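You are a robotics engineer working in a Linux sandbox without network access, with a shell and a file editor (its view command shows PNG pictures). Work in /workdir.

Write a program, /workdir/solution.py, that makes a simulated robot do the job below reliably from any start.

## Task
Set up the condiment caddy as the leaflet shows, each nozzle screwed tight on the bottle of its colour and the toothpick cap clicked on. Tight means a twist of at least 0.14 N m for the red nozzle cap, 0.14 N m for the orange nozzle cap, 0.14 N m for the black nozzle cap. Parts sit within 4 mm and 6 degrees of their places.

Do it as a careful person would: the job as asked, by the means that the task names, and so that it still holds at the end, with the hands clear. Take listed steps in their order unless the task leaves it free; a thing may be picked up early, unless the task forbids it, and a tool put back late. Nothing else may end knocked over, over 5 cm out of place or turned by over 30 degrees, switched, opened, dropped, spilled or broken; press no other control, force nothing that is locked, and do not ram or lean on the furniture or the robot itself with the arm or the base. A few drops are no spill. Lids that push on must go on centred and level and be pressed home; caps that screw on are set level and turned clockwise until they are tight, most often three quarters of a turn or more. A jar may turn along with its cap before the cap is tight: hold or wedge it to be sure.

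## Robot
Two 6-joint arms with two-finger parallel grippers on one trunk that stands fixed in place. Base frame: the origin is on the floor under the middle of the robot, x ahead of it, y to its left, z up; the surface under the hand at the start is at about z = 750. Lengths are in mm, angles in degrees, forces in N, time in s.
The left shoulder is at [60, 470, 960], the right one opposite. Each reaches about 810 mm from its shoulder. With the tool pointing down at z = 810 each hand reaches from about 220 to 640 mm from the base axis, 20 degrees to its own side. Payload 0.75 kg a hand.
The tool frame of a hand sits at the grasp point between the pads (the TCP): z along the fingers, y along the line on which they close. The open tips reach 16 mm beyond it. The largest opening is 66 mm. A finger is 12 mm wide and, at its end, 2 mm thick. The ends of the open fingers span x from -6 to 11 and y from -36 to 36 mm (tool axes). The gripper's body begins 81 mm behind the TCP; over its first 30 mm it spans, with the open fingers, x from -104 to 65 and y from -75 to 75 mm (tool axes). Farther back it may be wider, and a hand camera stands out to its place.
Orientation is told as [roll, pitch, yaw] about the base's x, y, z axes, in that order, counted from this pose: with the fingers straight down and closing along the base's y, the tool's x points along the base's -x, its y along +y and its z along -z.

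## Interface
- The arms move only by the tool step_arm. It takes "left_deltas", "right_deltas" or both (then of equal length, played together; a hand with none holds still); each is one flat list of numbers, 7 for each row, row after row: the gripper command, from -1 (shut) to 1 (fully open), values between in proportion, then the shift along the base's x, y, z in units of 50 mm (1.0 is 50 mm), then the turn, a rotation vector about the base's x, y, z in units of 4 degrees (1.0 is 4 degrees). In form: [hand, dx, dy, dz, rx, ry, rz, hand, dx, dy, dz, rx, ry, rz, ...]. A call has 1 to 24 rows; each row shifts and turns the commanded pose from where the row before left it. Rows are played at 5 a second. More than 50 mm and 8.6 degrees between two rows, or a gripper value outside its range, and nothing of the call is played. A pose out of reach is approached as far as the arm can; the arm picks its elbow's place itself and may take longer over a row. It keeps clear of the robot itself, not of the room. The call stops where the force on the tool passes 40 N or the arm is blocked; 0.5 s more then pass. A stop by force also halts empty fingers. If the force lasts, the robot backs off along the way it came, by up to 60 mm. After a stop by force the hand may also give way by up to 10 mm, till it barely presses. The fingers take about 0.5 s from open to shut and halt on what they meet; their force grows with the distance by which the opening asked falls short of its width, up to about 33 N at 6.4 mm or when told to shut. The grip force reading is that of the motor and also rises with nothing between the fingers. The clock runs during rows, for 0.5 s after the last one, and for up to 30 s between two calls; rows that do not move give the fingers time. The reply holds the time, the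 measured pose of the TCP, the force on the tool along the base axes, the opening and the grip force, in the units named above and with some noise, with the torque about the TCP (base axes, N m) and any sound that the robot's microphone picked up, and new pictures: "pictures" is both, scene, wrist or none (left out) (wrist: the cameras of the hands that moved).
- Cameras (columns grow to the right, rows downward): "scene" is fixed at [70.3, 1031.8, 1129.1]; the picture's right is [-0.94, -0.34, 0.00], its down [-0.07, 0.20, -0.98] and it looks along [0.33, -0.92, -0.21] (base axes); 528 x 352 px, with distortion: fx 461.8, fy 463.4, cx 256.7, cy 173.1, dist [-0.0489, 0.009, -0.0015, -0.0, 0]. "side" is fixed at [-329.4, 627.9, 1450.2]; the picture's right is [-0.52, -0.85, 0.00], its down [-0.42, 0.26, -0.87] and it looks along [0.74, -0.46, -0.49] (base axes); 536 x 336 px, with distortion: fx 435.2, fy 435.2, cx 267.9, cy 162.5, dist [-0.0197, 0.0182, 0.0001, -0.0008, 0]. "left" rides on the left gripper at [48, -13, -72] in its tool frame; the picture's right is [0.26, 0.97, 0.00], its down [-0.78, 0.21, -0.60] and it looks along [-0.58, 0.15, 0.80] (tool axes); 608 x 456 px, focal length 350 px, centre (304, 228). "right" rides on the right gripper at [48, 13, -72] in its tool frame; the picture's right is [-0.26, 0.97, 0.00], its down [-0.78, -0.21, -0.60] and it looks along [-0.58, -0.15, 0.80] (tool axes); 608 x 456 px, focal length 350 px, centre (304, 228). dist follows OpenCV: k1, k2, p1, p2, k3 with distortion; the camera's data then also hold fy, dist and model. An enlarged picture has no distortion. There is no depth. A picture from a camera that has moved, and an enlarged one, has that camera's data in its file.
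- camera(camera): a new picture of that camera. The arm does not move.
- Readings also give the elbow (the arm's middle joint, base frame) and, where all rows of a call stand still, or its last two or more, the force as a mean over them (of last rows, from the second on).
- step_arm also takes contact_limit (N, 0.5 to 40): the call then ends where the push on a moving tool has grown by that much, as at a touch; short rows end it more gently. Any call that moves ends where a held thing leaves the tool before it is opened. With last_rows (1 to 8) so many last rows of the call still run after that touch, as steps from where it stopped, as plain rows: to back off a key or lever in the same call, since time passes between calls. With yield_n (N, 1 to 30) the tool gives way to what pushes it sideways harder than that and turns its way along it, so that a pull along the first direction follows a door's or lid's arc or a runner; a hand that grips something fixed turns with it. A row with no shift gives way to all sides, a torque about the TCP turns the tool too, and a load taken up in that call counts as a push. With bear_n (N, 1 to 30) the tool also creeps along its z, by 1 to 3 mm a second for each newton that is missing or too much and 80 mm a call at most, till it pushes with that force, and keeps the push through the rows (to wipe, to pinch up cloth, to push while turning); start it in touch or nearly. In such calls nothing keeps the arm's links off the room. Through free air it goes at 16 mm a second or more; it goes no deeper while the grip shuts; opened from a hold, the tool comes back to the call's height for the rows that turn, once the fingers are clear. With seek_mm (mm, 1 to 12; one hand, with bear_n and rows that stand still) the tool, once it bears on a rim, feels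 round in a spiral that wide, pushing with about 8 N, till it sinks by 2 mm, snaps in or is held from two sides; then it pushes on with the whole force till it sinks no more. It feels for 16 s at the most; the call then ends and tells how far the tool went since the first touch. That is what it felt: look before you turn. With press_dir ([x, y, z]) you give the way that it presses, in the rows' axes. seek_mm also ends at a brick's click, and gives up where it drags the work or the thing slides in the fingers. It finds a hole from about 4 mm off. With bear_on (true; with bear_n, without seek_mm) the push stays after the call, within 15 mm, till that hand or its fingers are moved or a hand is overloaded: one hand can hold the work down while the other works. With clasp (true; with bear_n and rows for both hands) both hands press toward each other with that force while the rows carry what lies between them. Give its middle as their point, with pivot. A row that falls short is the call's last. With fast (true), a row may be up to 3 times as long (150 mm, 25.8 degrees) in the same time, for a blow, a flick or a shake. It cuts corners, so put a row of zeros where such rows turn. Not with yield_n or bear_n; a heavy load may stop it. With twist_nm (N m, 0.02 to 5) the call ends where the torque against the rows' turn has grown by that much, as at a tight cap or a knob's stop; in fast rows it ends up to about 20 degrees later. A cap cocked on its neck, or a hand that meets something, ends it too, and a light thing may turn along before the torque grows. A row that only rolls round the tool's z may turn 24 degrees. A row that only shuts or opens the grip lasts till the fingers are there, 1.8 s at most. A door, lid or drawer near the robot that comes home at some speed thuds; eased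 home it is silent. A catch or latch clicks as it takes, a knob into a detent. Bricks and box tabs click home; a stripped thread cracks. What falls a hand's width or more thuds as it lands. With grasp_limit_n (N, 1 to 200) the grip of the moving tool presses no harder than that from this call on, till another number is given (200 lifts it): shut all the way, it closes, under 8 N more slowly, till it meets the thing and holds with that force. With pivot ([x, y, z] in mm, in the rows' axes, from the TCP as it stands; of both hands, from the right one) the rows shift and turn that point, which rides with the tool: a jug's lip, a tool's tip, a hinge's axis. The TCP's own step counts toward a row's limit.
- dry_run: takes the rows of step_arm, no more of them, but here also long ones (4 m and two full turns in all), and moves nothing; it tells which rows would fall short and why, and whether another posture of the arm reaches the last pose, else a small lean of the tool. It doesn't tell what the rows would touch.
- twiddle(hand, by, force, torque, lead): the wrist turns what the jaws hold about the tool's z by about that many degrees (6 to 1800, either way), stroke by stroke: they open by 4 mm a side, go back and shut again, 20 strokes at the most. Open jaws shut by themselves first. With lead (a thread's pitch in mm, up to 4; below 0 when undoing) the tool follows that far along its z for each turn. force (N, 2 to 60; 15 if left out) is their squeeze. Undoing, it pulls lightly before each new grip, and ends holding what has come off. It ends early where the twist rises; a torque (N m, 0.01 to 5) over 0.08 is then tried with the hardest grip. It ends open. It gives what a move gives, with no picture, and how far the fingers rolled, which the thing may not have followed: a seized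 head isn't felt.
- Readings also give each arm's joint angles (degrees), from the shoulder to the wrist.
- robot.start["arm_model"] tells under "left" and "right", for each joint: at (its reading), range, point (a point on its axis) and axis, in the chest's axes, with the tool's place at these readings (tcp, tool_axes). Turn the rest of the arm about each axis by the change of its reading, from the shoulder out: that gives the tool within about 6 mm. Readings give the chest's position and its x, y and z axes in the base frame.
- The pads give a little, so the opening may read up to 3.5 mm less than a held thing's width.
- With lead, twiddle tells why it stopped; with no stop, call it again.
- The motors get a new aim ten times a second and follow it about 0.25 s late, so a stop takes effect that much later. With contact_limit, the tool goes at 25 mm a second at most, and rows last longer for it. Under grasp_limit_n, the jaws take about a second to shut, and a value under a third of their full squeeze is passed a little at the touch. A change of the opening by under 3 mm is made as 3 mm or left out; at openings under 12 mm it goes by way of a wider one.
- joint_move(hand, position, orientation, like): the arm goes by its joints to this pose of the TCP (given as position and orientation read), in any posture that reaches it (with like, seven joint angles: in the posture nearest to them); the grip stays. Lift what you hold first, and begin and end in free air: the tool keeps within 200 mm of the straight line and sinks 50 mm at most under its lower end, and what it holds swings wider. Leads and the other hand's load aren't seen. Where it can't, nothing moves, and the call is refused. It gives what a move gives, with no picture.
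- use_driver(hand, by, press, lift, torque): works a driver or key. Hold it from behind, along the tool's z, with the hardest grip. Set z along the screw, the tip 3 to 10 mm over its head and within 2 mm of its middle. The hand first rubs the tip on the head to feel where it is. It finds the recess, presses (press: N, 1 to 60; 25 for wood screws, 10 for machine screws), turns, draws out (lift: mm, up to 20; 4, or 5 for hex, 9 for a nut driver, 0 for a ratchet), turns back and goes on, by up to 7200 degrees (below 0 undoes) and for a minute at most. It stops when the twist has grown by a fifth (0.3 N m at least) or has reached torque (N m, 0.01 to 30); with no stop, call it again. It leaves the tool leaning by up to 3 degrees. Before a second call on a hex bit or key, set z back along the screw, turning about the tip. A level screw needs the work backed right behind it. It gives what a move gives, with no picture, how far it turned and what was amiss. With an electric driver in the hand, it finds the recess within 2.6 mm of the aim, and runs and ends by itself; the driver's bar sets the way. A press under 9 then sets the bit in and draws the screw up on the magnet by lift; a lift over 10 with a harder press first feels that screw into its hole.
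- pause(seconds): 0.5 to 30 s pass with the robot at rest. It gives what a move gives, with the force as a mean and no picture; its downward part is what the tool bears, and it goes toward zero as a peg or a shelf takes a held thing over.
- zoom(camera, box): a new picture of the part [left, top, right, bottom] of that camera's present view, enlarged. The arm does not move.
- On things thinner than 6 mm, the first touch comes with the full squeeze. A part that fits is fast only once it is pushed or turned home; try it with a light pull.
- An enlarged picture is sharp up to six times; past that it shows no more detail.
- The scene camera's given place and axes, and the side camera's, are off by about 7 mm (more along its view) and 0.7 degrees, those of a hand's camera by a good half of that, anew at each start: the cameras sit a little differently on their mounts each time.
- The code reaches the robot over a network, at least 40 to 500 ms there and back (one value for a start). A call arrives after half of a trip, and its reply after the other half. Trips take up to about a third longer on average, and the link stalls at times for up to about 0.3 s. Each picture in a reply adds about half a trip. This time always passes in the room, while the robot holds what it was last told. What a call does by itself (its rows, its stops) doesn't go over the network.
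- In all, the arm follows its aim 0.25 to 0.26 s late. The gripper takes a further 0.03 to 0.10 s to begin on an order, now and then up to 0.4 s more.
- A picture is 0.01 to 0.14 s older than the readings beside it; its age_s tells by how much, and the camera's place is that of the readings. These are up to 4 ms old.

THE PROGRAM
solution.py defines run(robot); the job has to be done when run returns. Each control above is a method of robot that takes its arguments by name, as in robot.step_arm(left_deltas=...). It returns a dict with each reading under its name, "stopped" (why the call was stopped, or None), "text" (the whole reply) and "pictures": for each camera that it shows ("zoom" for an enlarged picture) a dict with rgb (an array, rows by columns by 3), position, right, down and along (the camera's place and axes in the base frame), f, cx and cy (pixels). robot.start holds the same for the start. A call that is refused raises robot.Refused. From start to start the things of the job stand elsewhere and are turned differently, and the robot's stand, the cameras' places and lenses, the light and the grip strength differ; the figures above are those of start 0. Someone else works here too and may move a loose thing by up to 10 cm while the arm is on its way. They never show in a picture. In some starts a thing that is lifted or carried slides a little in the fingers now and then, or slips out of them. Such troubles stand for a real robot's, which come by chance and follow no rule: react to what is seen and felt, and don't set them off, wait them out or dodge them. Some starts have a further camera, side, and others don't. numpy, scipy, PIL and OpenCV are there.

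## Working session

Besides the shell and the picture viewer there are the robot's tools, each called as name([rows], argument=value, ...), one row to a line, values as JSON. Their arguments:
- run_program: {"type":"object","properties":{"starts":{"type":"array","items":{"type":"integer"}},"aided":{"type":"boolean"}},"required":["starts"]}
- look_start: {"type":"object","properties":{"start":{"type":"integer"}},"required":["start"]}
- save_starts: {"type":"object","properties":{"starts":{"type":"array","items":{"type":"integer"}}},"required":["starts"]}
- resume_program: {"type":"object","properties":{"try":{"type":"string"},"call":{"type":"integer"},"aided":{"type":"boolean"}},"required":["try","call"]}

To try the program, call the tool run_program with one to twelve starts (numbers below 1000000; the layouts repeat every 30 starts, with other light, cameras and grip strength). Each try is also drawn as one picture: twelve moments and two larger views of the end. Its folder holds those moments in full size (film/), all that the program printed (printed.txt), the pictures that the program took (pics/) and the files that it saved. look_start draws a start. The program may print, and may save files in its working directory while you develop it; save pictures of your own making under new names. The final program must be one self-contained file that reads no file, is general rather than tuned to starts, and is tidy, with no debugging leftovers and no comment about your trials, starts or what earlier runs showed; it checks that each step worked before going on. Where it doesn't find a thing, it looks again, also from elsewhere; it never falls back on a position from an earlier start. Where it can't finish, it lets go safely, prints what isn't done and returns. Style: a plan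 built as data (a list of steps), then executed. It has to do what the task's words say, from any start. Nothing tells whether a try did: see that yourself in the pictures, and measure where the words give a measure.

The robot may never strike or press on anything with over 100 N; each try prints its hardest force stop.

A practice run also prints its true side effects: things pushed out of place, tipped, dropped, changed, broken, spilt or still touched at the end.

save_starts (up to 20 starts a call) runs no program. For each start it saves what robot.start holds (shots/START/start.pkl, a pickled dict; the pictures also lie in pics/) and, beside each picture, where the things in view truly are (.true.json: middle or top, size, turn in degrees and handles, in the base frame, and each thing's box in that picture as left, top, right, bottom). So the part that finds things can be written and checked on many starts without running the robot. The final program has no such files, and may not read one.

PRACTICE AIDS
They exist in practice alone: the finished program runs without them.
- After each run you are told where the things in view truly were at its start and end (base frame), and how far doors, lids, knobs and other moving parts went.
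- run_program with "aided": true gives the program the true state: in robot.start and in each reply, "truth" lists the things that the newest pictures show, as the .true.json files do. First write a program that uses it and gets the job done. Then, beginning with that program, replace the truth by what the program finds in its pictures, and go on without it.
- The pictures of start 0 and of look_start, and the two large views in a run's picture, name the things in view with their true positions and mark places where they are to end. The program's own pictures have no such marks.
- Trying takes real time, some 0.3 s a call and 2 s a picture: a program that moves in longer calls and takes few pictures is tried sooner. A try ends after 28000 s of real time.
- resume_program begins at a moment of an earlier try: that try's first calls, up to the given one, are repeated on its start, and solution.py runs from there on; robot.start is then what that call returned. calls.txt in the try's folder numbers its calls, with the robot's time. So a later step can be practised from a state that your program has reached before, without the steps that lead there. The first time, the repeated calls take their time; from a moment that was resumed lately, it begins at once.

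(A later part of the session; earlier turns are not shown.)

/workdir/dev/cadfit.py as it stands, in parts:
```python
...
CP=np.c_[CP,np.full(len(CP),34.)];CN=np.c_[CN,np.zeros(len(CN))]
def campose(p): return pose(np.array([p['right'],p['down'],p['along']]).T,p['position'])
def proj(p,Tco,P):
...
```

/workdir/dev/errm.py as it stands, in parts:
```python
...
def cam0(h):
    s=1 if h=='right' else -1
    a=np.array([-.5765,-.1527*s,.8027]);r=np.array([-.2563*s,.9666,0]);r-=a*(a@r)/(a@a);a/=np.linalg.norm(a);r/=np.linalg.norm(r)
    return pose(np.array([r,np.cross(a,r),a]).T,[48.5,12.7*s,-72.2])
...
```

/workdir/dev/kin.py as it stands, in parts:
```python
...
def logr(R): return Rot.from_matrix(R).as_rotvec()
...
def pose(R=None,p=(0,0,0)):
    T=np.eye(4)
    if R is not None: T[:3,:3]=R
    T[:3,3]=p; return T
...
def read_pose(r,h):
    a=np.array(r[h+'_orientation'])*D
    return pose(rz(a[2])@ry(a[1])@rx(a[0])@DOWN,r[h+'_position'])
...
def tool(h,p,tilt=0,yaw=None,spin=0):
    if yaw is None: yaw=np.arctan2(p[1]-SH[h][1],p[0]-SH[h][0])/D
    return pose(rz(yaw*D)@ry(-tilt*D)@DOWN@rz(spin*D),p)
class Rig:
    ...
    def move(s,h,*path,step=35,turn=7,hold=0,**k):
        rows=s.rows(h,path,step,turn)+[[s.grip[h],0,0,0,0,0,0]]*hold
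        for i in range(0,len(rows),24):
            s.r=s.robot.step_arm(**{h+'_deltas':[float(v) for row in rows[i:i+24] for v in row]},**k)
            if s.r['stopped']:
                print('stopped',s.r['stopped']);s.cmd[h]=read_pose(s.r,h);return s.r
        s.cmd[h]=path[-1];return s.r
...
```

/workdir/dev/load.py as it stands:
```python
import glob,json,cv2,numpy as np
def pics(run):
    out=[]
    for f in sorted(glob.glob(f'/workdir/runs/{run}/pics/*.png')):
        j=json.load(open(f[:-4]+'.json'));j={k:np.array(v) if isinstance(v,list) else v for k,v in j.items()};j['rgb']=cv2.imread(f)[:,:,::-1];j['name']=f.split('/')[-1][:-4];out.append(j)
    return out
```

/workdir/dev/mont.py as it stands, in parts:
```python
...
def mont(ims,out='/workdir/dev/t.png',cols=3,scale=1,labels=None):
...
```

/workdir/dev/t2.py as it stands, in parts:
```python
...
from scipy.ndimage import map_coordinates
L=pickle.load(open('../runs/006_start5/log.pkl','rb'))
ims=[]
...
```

View /workdir/dev/t.png

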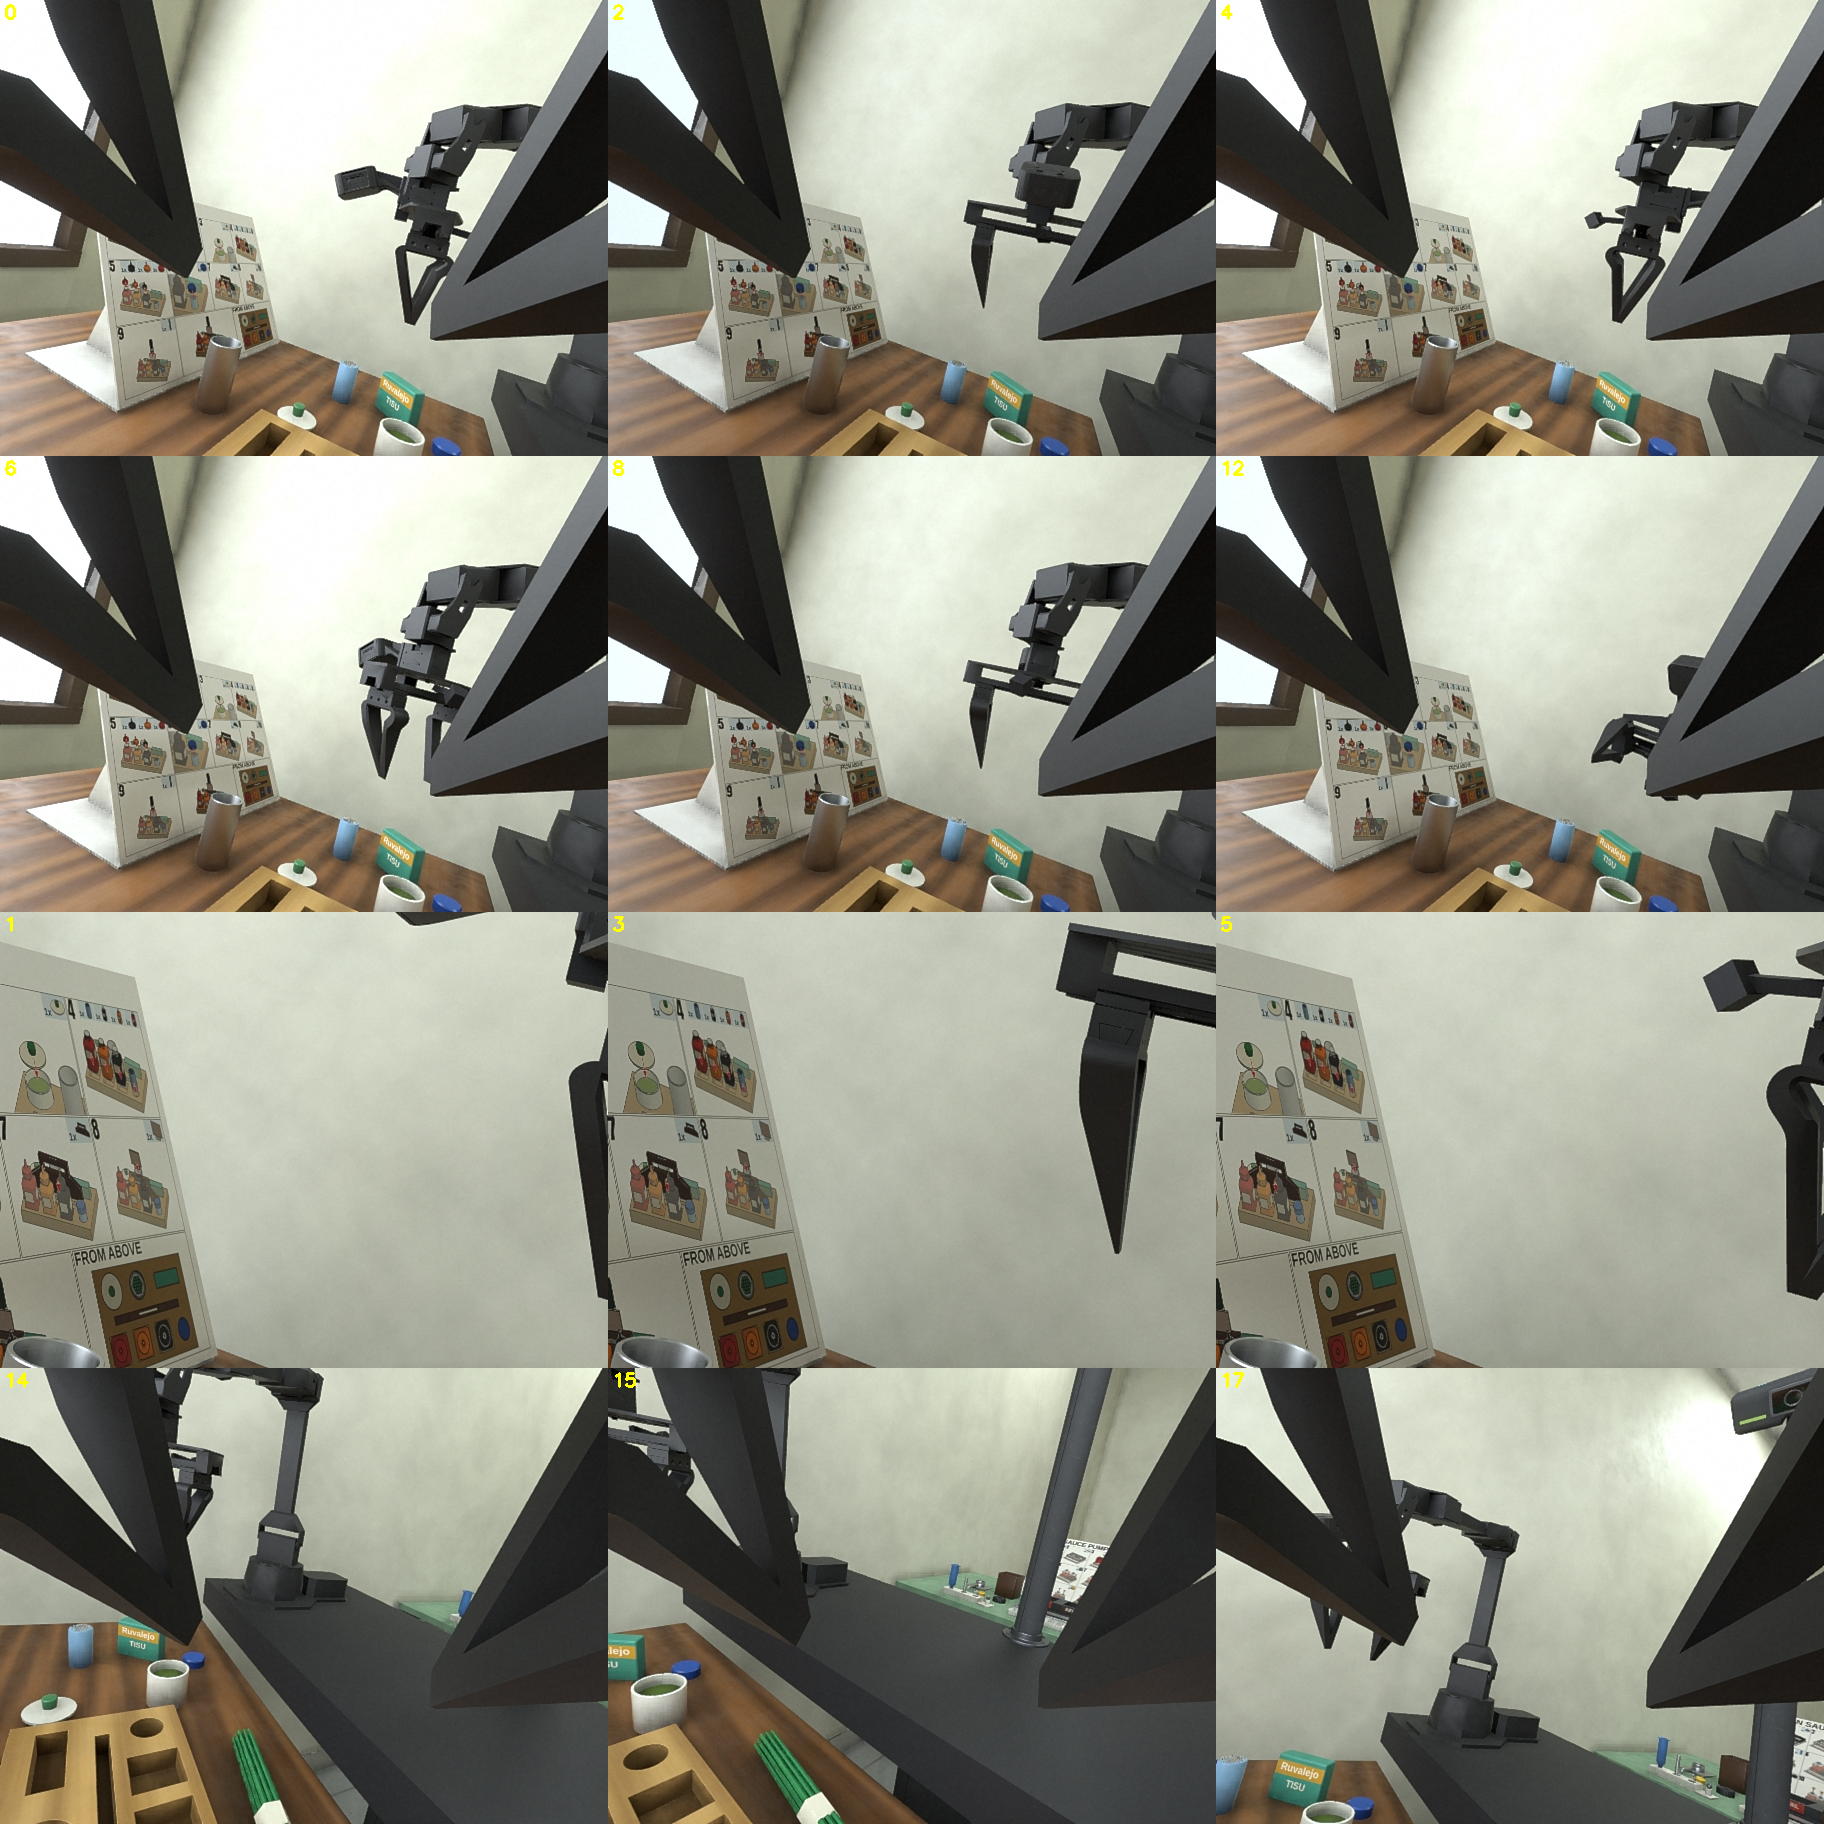

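```bash
cd /workdir/dev; cat > cal5.py <<'E'
import pickle,sys,os;from kin import *
from errm import cam0
from scipy.optimize import least_squares
def tcp(h,T,k):
    q=ik(h,T);return pose(None,SH[h])@pose(rv(k[15:18]*D),k[12:15])@pose(None,-SH[h])@fk(h,q+k[:6]*D)
def cam(h,T,k): return tcp(h,T,k)@cam0(h)@pose(rv(k[9:12]*D),k[6:9])
def solve(run):
    L=pickle.load(open(f'/workdir/dev/cal_{run}.pkl','rb'))
    def res(x):
        o=[]
        for e in L:
            h=e['cam'];To=e['To']@pose(rz(x[2]*D),[x[0],x[1],0]);E=inv(e['Tco'])@inv(cam(h,read_pose(e['r'],h),x[3:21] if h=='left' else x[21:]))@To
            o.append(np.r_[E[:3,3],logr(E[:3,:3])*100]/[.3,.3,.3,.1,.1,.1])
        pr=np.r_[[3]*6,[3]*3,[.4]*3,[3]*3,[1]*3]
        return np.r_[np.ravel(o),x[:3]/.3,x[3:21]/pr,x[21:]/pr]
    x=least_squares(res,np.zeros(39)).x;return {'left':x[3:21],'right':x[21:]}
if not os.path.exists('/workdir/dev/k.pkl'): pickle.dump({5:solve('006_start5'),27:solve('006_start27')},open('/workdir/dev/k.pkl','wb'))
KK=pickle.load(open('/workdir/dev/k.pkl','rb'));K=KK[5]
def piccam(h,p,K=K):
    return cam(h,pose(np.array([p['right'],p['down'],p['along']]).T,p['position'])@inv(cam0(h)),K[h])
def ortho(p,Tc,T,ax,lim,s=3,grid=20):
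    u=np.arange(lim[0],lim[1],1/s);v=np.arange(lim[3],lim[2],-1/s);U,V=np.meshgrid(u,v);P=np.zeros(U.shape+(3,));P[...,ax[0]]=U;P[...,ax[1]]=V
    M=inv(Tc)@T;X=P@M[:3,:3].T+M[:3,3];Q=X[...,:2]/X[...,2:]*p['f']+[p['cx']-.5,p['cy']-.5]
    o=cv2.remap(np.ascontiguousarray(p['rgb']),Q[...,0].astype('f4'),Q[...,1].astype('f4'),cv2.INTER_CUBIC);o=(255*(o/255)**.7).astype('u1');b=o.copy()
    for g in range(-1000,1001,grid):
        x=int(round((g-lim[0])*s));y=int(round((lim[3]-g)*s))
        cv2.line(o,(x,0),(x,9999),(0,255,255),1);cv2.line(o,(0,y),(9999,y),(0,255,255),1)
    o=cv2.addWeighted(o,.3,b,.7,0)
    for g in range(-1000,1001,grid):
        x=int(round((g-lim[0])*s));y=int(round((lim[3]-g)*s))
        cv2.putText(o,str(g),(x+1,o.shape[0]-3),0,.35,(255,0,255),1);cv2.putText(o,str(g),(1,y-2),0,.35,(255,0,255),1)
    return o
E
python3 - <<'E'
import sys;sys.path.insert(0,'/workdir/dev')
from cal5 import *;from mont import *
np.set_printoptions(suppress=True,linewidth=200,precision=2)
for s in KK:
    for h in SH: print(KK[s][h])
L=pickle.load(open('/workdir/runs/008_start5/log.pkl','rb'));ims=[]
F=pose(np.diag([1.,-1,-1]))
for i,ax,o in[(0,(0,2),[0,0,0]),(4,(0,2),[0,0,0]),(2,(1,2),[0,0,0])]:
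    e=L[i];T=tcp('right',read_pose(e['r'],'right'),K['right'])@F
    ims.append(ortho(e['pic'],piccam('left',e['pic']),T,ax,(-130,130,-30,260),2.3))
for i,ax,o in[(4,(0,2),[0,-35,0]),(5,(0,2),[0,-35,0]),(3,(1,2),[0,0,0])]:
    e=L[i];T=tcp('right',read_pose(e['r'],'right'),K['right'])@F
    if ax==(0,2): o=np.array(o)*np.sign(-(inv(T)@piccam('left',e['pic']))[1,3])
    ims.append(ortho(e['pic'],piccam('left',e['pic']),T@pose(None,o),ax,(-60,75,-25,125) if ax==(0,2) else(-75,60,-25,125),4.4,10))
mont(ims)
E
```

```text
[ 0.76 -0.16 -0.53 -2.46  1.66  2.72  1.33  1.96  3.56  0.07  0.08  0.09  2.5   1.51 -0.33 -0.19  0.4   0.08]
[ 0.52  0.06  0.22 -1.34 -0.07 -4.08  1.58 -3.   -2.79  0.3   0.35  0.14  1.85 -0.23  0.31  0.01 -0.15  0.06]
[ 0.81 -0.49 -0.26 -2.49 -0.57 -2.25 -1.3  -3.47 -3.71  0.1  -0.09 -0.09 -5.11  1.24  0.26 -0.01  0.51  0.09]
[ 0.46  0.25 -0.35 -1.26 -0.31  0.01 -2.02  0.77 -4.34 -0.35  0.03  0.06 -2.93  0.61 -0.68  0.02 -0.11  0.05]
```

View /workdir/dev/t.png

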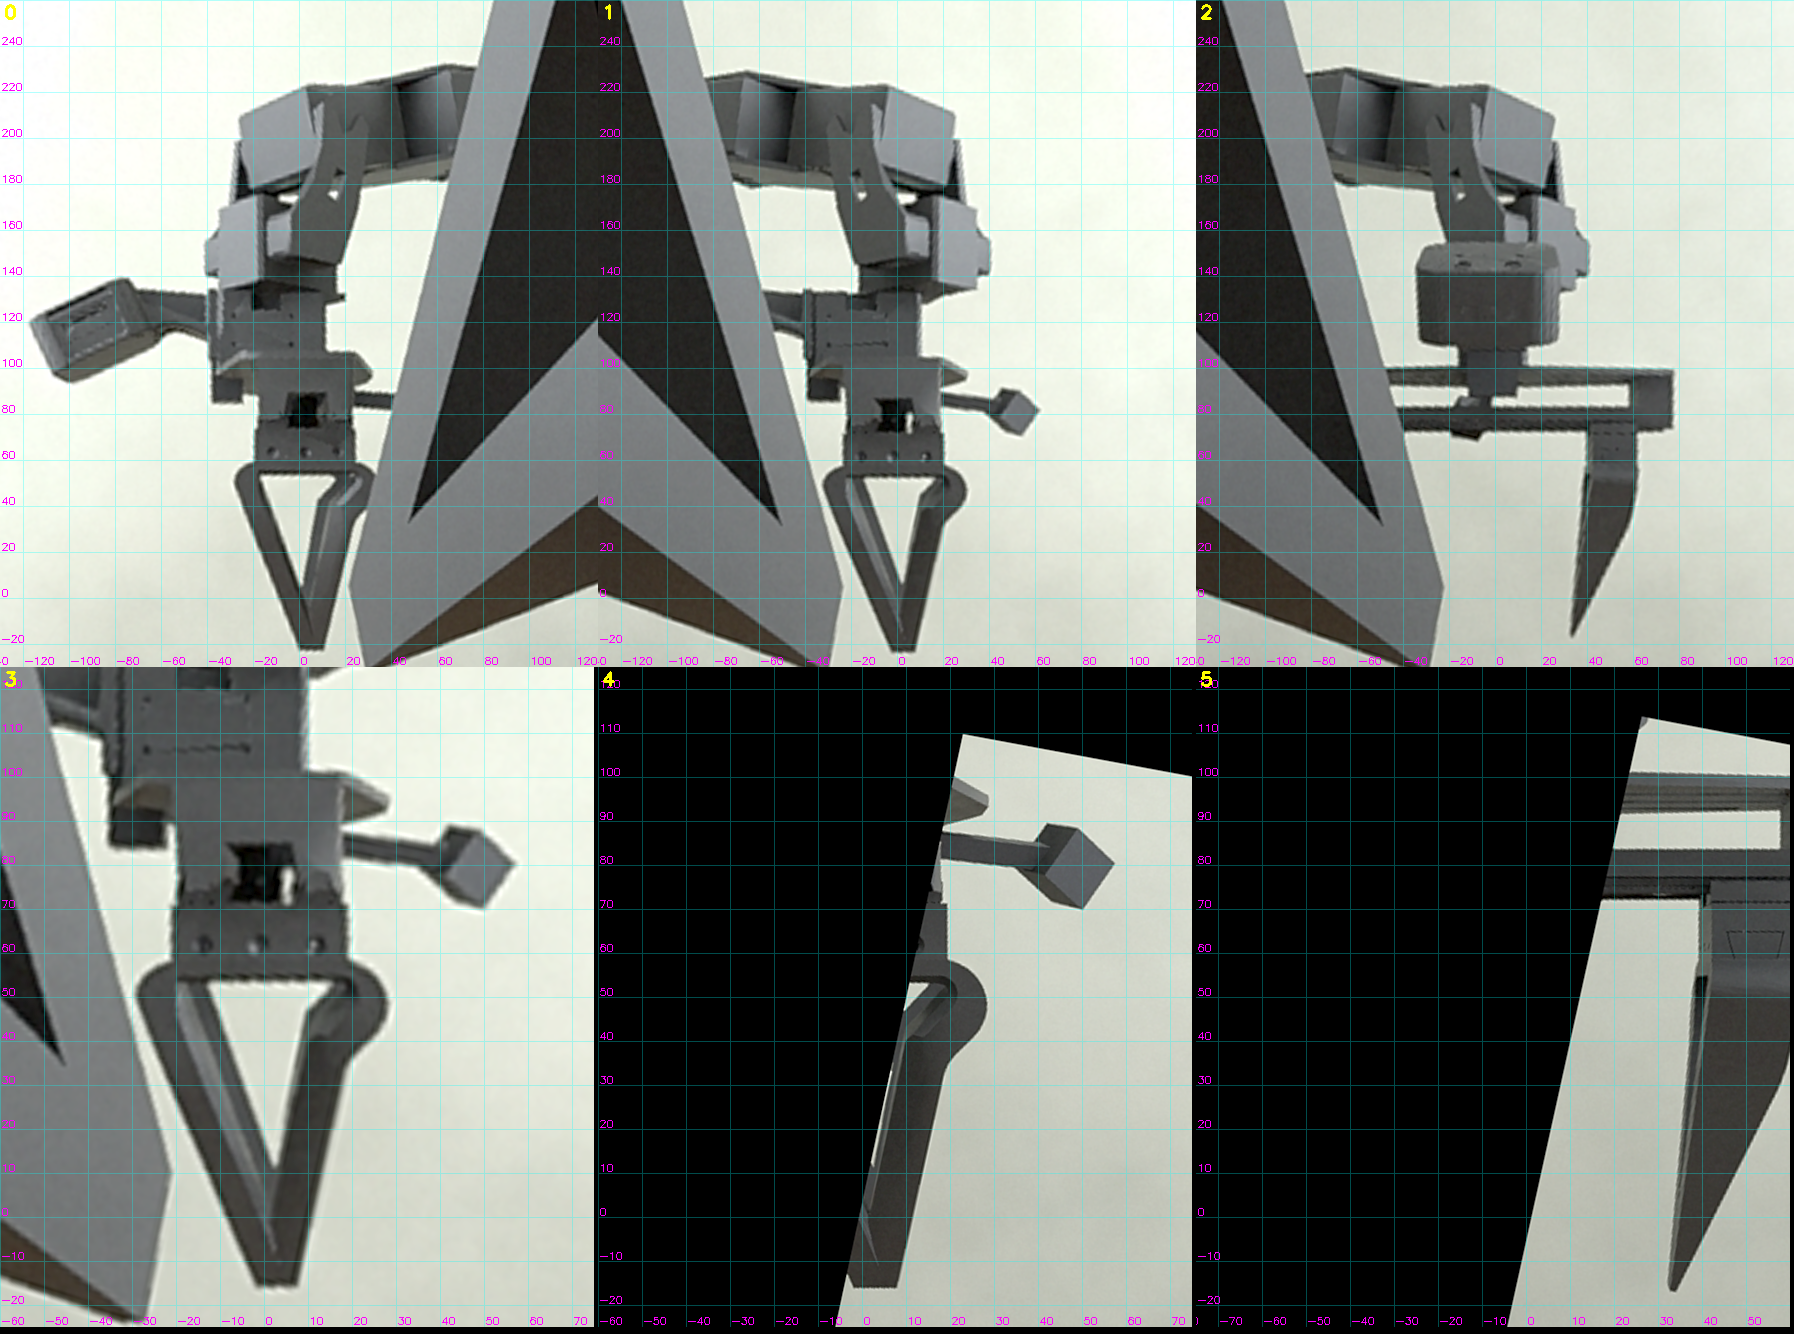

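```bash
cd /workdir
cat > solution.py <<'E'
import sys,pickle;sys.path.insert(0,'/workdir/dev')
from cal5 import *
def run(robot):
    g=Rig(robot);tr={o['name']:o for o in robot.start['truth']}
    K=KK[5] if tr['condiment caddy']['centre'][0]==409 else KK[27]
    def go(h,T,**k):
        q=ik(h,T);q0=ik(h,g.cmd[h]);g.move(h,*[fk(h,q0+(q-q0)*t) for t in np.linspace(0,1,6)[1:]],**k)
    def rd(h,T):
        R=T.copy()
        for i in range(4): R=R@inv(tcp(h,R,K[h]))@T
        return R
    out=[]
    go('right',tool('right',[300,-400,1000]))
    for h,p in[('left',[400,200,950]),('left',[480,80,920])]:
        go(h,tool(h,p),hold=3);q0=ik(h,g.cmd[h])
        for a in np.r_[np.arange(0,1.3,.15),np.arange(1.05,-1.3,-.15),np.arange(-1.05,.4,.15)]:
            q=q0+a*D*np.array([1,1,-1,1.5,1.5,2]);g.move(h,fk(h,q));out.append((q-q0,ik(h,read_pose(g.r,h))-q0,g.r['left_wrist_force'],g.r['left_wrist_torque'],q0))
    pickle.dump(out,open('fr.pkl','wb'))
    if K is KK[5]:
        h='left';c=pose(rz(-90*D),[409,-42,750]);p=(c@[0,-44,34+3,1])[:3]
        T=tool(h,p,10,0);g.grip[h]=-.05
        go(h,rd(h,pose(None,[0,0,60])@T),hold=2);g.pic(h)
        g.move(h,rd(h,T),step=10,hold=2);g.pic(h)
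        g.grip[h]=-1;r=g.move(h,g.cmd[h],hold=4);print(r['left_opening'],r['left_grasp_force'],r['left_wrist_force'])
        for d in([20,10,0],[40,20,0],[65,30,0]):
            r=g.move(h,rd(h,pose(None,d)@T),step=8);print(r['left_opening'],r['left_wrist_force'],r['left_wrist_torque'],g.pic(h)['truth'][0])
        g.grip[h]=-.05;g.move(h,g.cmd[h],hold=3);g.move(h,pose(None,[0,0,80])@g.cmd[h])
E
```

```text
(no output)
```

run_program(starts=[5], aided=true)

```text
start 5: the program ran to its end; ended at 86 s after 86 calls; force stops 0; side effects: none; picture: runs/009_start5/film.png
truly, at the start (base frame, mm): condiment caddy middle [409.0, -42.0, 767.0], turned -90.0 degrees; handle board middle [606.0, 247.0, 813.0], turned -101.0 degrees; table number middle [557.0, 256.0, 793.0], turned -101.0 degrees; chilli sauce bottle middle [284.0, 409.0, 810.0], turned -161.0 degrees; tomato sauce bottle middle [282.0, 253.0, 810.0], turned -144.0 degrees; soy sauce bottle middle [414.0, 351.0, 810.0], turned -151.0 degrees; relish pot middle [326.0, -236.0, 776.0], turned -75.0 degrees; pot lid middle [461.0, -241.0, 763.0], turned 25.0 degrees; chopstick cup middle [566.0, -188.0, 795.0], turned -22.0 degrees; chopstick bundle middle [271.0, -16.0, 763.0], turned 172.0 degrees; toothpick jar middle [430.0, -370.0, 781.0], turned 12.0 degrees; tissue box middle [341.0, -383.0, 781.0], turned -40.0 degrees; red nozzle cap middle [367.0, 176.0, 762.0], turned -5.0 degrees; orange nozzle cap middle [244.0, 127.0, 762.0], turned -136.0 degrees; black nozzle cap middle [467.0, 162.0, 762.0], turned -167.0 degrees; toothpick jar cap middle [263.0, -336.0, 757.0], turned 98.0 degrees
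truly, at the end (base frame, mm): condiment caddy middle [452.0, -20.0, 767.0], turned -93.0 degrees; handle board middle [606.0, 247.0, 813.0], turned -101.0 degrees; table number middle [557.0, 256.0, 793.0], turned -101.0 degrees; chilli sauce bottle middle [284.0, 409.0, 810.0], turned -161.0 degrees; tomato sauce bottle middle [282.0, 253.0, 810.0], turned -144.0 degrees; soy sauce bottle middle [414.0, 351.0, 810.0], turned -151.0 degrees; relish pot middle [326.0, -236.0, 776.0], turned -75.0 degrees; pot lid middle [461.0, -241.0, 763.0], turned 25.0 degrees; chopstick cup middle [566.0, -188.0, 795.0], turned -22.0 degrees; chopstick bundle middle [271.0, -16.0, 763.0], turned 172.0 degrees; toothpick jar middle [430.0, -370.0, 781.0], turned 12.0 degrees; tissue box middle [341.0, -383.0, 781.0], turned -40.0 degrees; red nozzle cap middle [367.0, 176.0, 762.0], turned -5.0 degrees; orange nozzle cap middle [244.0, 127.0, 762.0], turned -136.0 degrees; black nozzle cap middle [467.0, 162.0, 762.0], turned -167.0 degrees; toothpick jar cap middle [263.0, -336.0, 757.0], turned 98.0 degrees
17.4 30.3 [5.7, -11.7, 5.9]
17.4 [-4.3, -2.4, 7.1] [0.5, 0.01, 0.31] {'name': 'condiment caddy', 'centre': [409.0, -41.0, 767.0], 'size': [270.0, 160.0, 34.0], 'yaw': -90.0, 'tilt': 0, 'foot_top_z': [750.0, 784.0]}
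17.4 [-11.3, 10.5, 5.3] [0.33, 0.31, 0.02] {'name': 'condiment caddy', 'centre': [429.0, -31.0, 767.0], 'size': [270.0, 160.0, 34.0], 'yaw': -92.0, 'tilt': 0, 'foot_top_z': [750.0, 784.0]}
17.4 [-17.2, 17.5, 4.7] [-0.12, -0.25, 0.04] {'name': 'condiment caddy', 'centre': [451.0, -28.0, 767.0], 'size': [270.0, 160.0, 34.0], 'yaw': -92.0, 'tilt': 0, 'foot_top_z': [750.0, 784.0]}
```

```bash
cd /workdir/dev; cat ../runs/009_start5/printed.txt|head; python3 - <<'E'
import pickle;from mont import *;from kin import *
L=pickle.load(open('../runs/009_start5/fr.pkl','rb'))
ims=[]
for part in (L[:len(L)//2],L[len(L)//2:]):
  c=np.array([l[0] for l in part])/D;m=np.array([l[1] for l in part])/D
  for j in range(6):
    im=np.full((300,300,3),255,np.uint8);s=110/abs(c[:,j]).max()
    cv2.line(im,(0,300),(300,0),(200,200,200),1)
    P=np.c_[150+c[:,j]*s,150-m[:,j]*s].astype(int);cv2.polylines(im,[P],False,(255,0,0),1)
    for p in P:cv2.circle(im,tuple(map(int,p)),2,(0,0,0),-1)
    ims.append(im)
  e=c-m;print(np.round(e.max(0),2),np.round(e.min(0),2))
mont(ims,cols=6)
E
```

```text
17.4 30.3 [5.7, -11.7, 5.9]
17.4 [-4.3, -2.4, 7.1] [0.5, 0.01, 0.31] {'name': 'condiment caddy', 'centre': [409.0, -41.0, 767.0], 'size': [270.0, 160.0, 34.0], 'yaw': -90.0, 'tilt': 0, 'foot_top_z': [750.0, 784.0]}
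17.4 [-11.3, 10.5, 5.3] [0.33, 0.31, 0.02] {'name': 'condiment caddy', 'centre': [429.0, -31.0, 767.0], 'size': [270.0, 160.0, 34.0], 'yaw': -92.0, 'tilt': 0, 'foot_top_z': [750.0, 784.0]}
17.4 [-17.2, 17.5, 4.7] [-0.12, -0.25, 0.04] {'name': 'condiment caddy', 'centre': [451.0, -28.0, 767.0], 'size': [270.0, 160.0, 34.0], 'yaw': -92.0, 'tilt': 0, 'foot_top_z': [750.0, 784.0]}
[-0.14  0.63  0.81  1.28  0.1  -0.19] [-0.79 -1.19 -0.56  0.6  -1.02 -0.97]
[-0.05  1.16 -0.15  1.21  1.01  0.32] [-0.59 -1.37 -2.23  0.55 -0.51 -0.64]
```

View /workdir/dev/t.png

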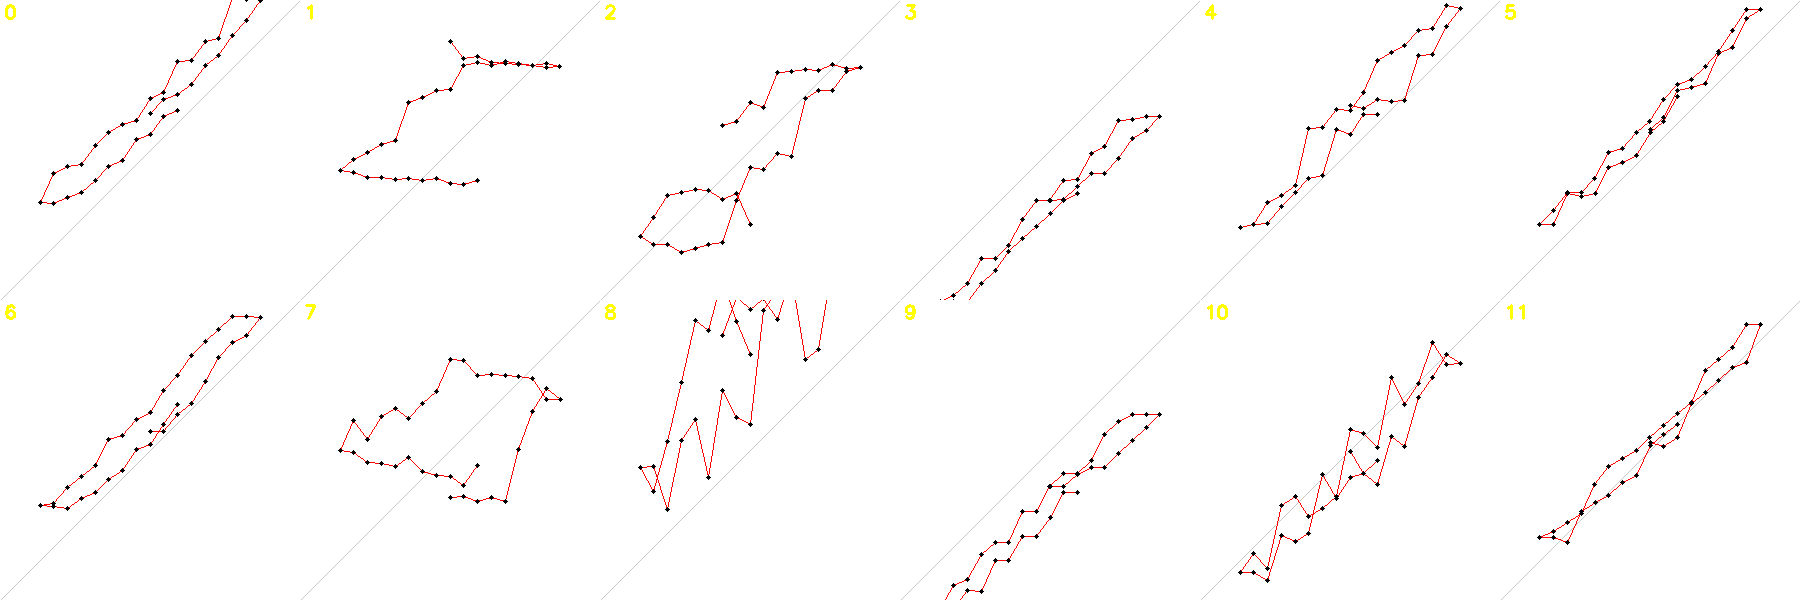

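```bash
cd /workdir; ls; ls dev; wc -l dev/*.py; cat dev/kin.py
```

```text
dev
pics
runs
shots
solution.py
start0
__pycache__
cadfit.py
cal5.py
cal_006_start27.pkl
cal_006_start5.pkl
errm.py
k.pkl
kin.py
lay.py
lay.txt
lay0.png
lay1.png
lay2.py
lay3.py
load.py
mont.py
sc0.png
sc1.png
sd0.png
sheet.py
t.png
t1.py
t2.png
t2.py
   72 dev/cadfit.py
   32 dev/cal5.py
   44 dev/errm.py
   65 dev/kin.py
    7 dev/lay.py
   35 dev/lay2.py
   16 dev/lay3.py
    6 dev/load.py
   10 dev/mont.py
   16 dev/sheet.py
    8 dev/t1.py
   25 dev/t2.py
  336 total
import numpy as np, cv2
from scipy.spatial.transform import Rotation as Rot
def rv(v): return cv2.Rodrigues(np.asarray(v,float))[0]
def logr(R): return Rot.from_matrix(R).as_rotvec()
def rx(a): c,s=np.cos(a),np.sin(a); return np.array([[1,0,0],[0,c,-s],[0,s,c]])
def ry(a): c,s=np.cos(a),np.sin(a); return np.array([[c,0,s],[0,1,0],[-s,0,c]])
def rz(a): c,s=np.cos(a),np.sin(a); return np.array([[c,-s,0],[s,c,0],[0,0,1]])
def pose(R=None,p=(0,0,0)):
    T=np.eye(4)
    if R is not None: T[:3,:3]=R
    T[:3,3]=p; return T
def inv(T): return pose(T[:3,:3].T,-T[:3,:3].T@T[:3,3])
DOWN=np.diag([-1.,1,-1])
D=np.pi/180
def read_pose(r,h):
    a=np.array(r[h+'_orientation'])*D
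    return pose(rz(a[2])@ry(a[1])@rx(a[0])@DOWN,r[h+'_position'])
SH={'left':np.array([60,470,960.]),'right':np.array([60,-470,960.])}
def read_q(r,h):
    q=np.array(r[h+'_joint angles'])[[0,1,3,4,5,6]]*D
    return q*np.array([-1,1,1,-1,1,-1]) if h=='left' else q
W2T=np.array([[0,0,1.],[0,1,0],[-1,0,0]])
def fk(h,q,full=False):
    p0=SH[h];R1=rz(q[0]);R2=R1@ry(q[1]);p2=p0+R2@[59.55,0,300]
    R3=R2@ry(q[2]-np.pi/2);p3=p2+R3@[300,0,0];R4=R3@rx(q[3]);R5=R4@ry(q[4]);R6=R5@rx(q[5])
    T=pose(R6@W2T,p3+R6@[199.8,0,0])
    if full: return T,np.array([p0,p0,p2,p3,p3,p3]),np.array([R1[:,2],R2[:,1],R3[:,1],R4[:,0],R5[:,1],R6[:,0]])
    return T
def ik(h,T):
    w=T[:3,3]-199.8*T[:3,2]-SH[h];r=np.hypot(w[0],w[1]);d=np.hypot(r,w[2]);a=np.hypot(59.55,300);b=300.
    if d>a+b-1.5: return None
    q1=np.arctan2(w[1],w[0]);el=np.arctan2(w[2],r)
    up=el+np.arccos((a*a+d*d-b*b)/(2*a*d));fo=el-np.arccos((b*b+d*d-a*a)/(2*b*d))
    q2=np.pi/2-up-np.arctan2(59.55,300);q3=-fo-q2+np.pi/2
    M=(rz(q1)@ry(-fo)).T@T[:3,:3]@W2T.T
    q5=np.arccos(np.clip(M[0,0],-1,1));q4=np.arctan2(M[1,0],-M[2,0]);q6=np.arctan2(M[0,1],M[0,2])
    return np.array([q1,q2,q3,q4,q5,q6])
def tool(h,p,tilt=0,yaw=None,spin=0):
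    if yaw is None: yaw=np.arctan2(p[1]-SH[h][1],p[0]-SH[h][0])/D
    return pose(rz(yaw*D)@ry(-tilt*D)@DOWN@rz(spin*D),p)
class Rig:
    def __init__(s,robot):
        s.robot=robot;s.r=robot.start;s.cmd={h:read_pose(s.r,h) for h in SH};s.grip={h:1. for h in SH};s.log=[]
    def rows(s,h,path,step=35,turn=7):
        rows=[];c=s.cmd[h]
        for T in path:
            dp=T[:3,3]-c[:3,3];w=logr(T[:3,:3]@c[:3,:3].T)
            n=max(1,int(np.ceil(max(np.linalg.norm(dp)/step,np.linalg.norm(w)/D/turn))))
            rows+=[[s.grip[h],*(dp/50/n),*(w/D/4/n)]]*n;c=T
        return rows
    def move(s,h,*path,step=35,turn=7,hold=0,**k):
        rows=s.rows(h,path,step,turn)+[[s.grip[h],0,0,0,0,0,0]]*hold
        for i in range(0,len(rows),24):
            s.r=s.robot.step_arm(**{h+'_deltas':[float(v) for row in rows[i:i+24] for v in row]},**k)
            if s.r['stopped']:
                print('stopped',s.r['stopped']);s.cmd[h]=read_pose(s.r,h);return s.r
        s.cmd[h]=path[-1];return s.r
    def pic(s,cam,tag='',box=None):
        r=s.robot.camera(camera=cam) if box is None else s.robot.zoom(camera=cam,box=[int(b) for b in box])
        p=list(r['pictures'].values())[0]
        e=dict(cam=cam,tag=tag,pic=p,r={k:v for k,v in s.r.items() if k not in('pictures','text','truth')},truth=r.get('truth'),zoom=box,cmd={h:s.cmd[h].copy() for h in SH})
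        s.log.append(e);return e
def project(p,X):
    d=np.asarray(X,float)-p['position'];z=d@p['along']
    return np.stack([p['cx']+p['f']*(d@p['right'])/z,p['cy']+p['f']*(d@p['down'])/z],-1)
```

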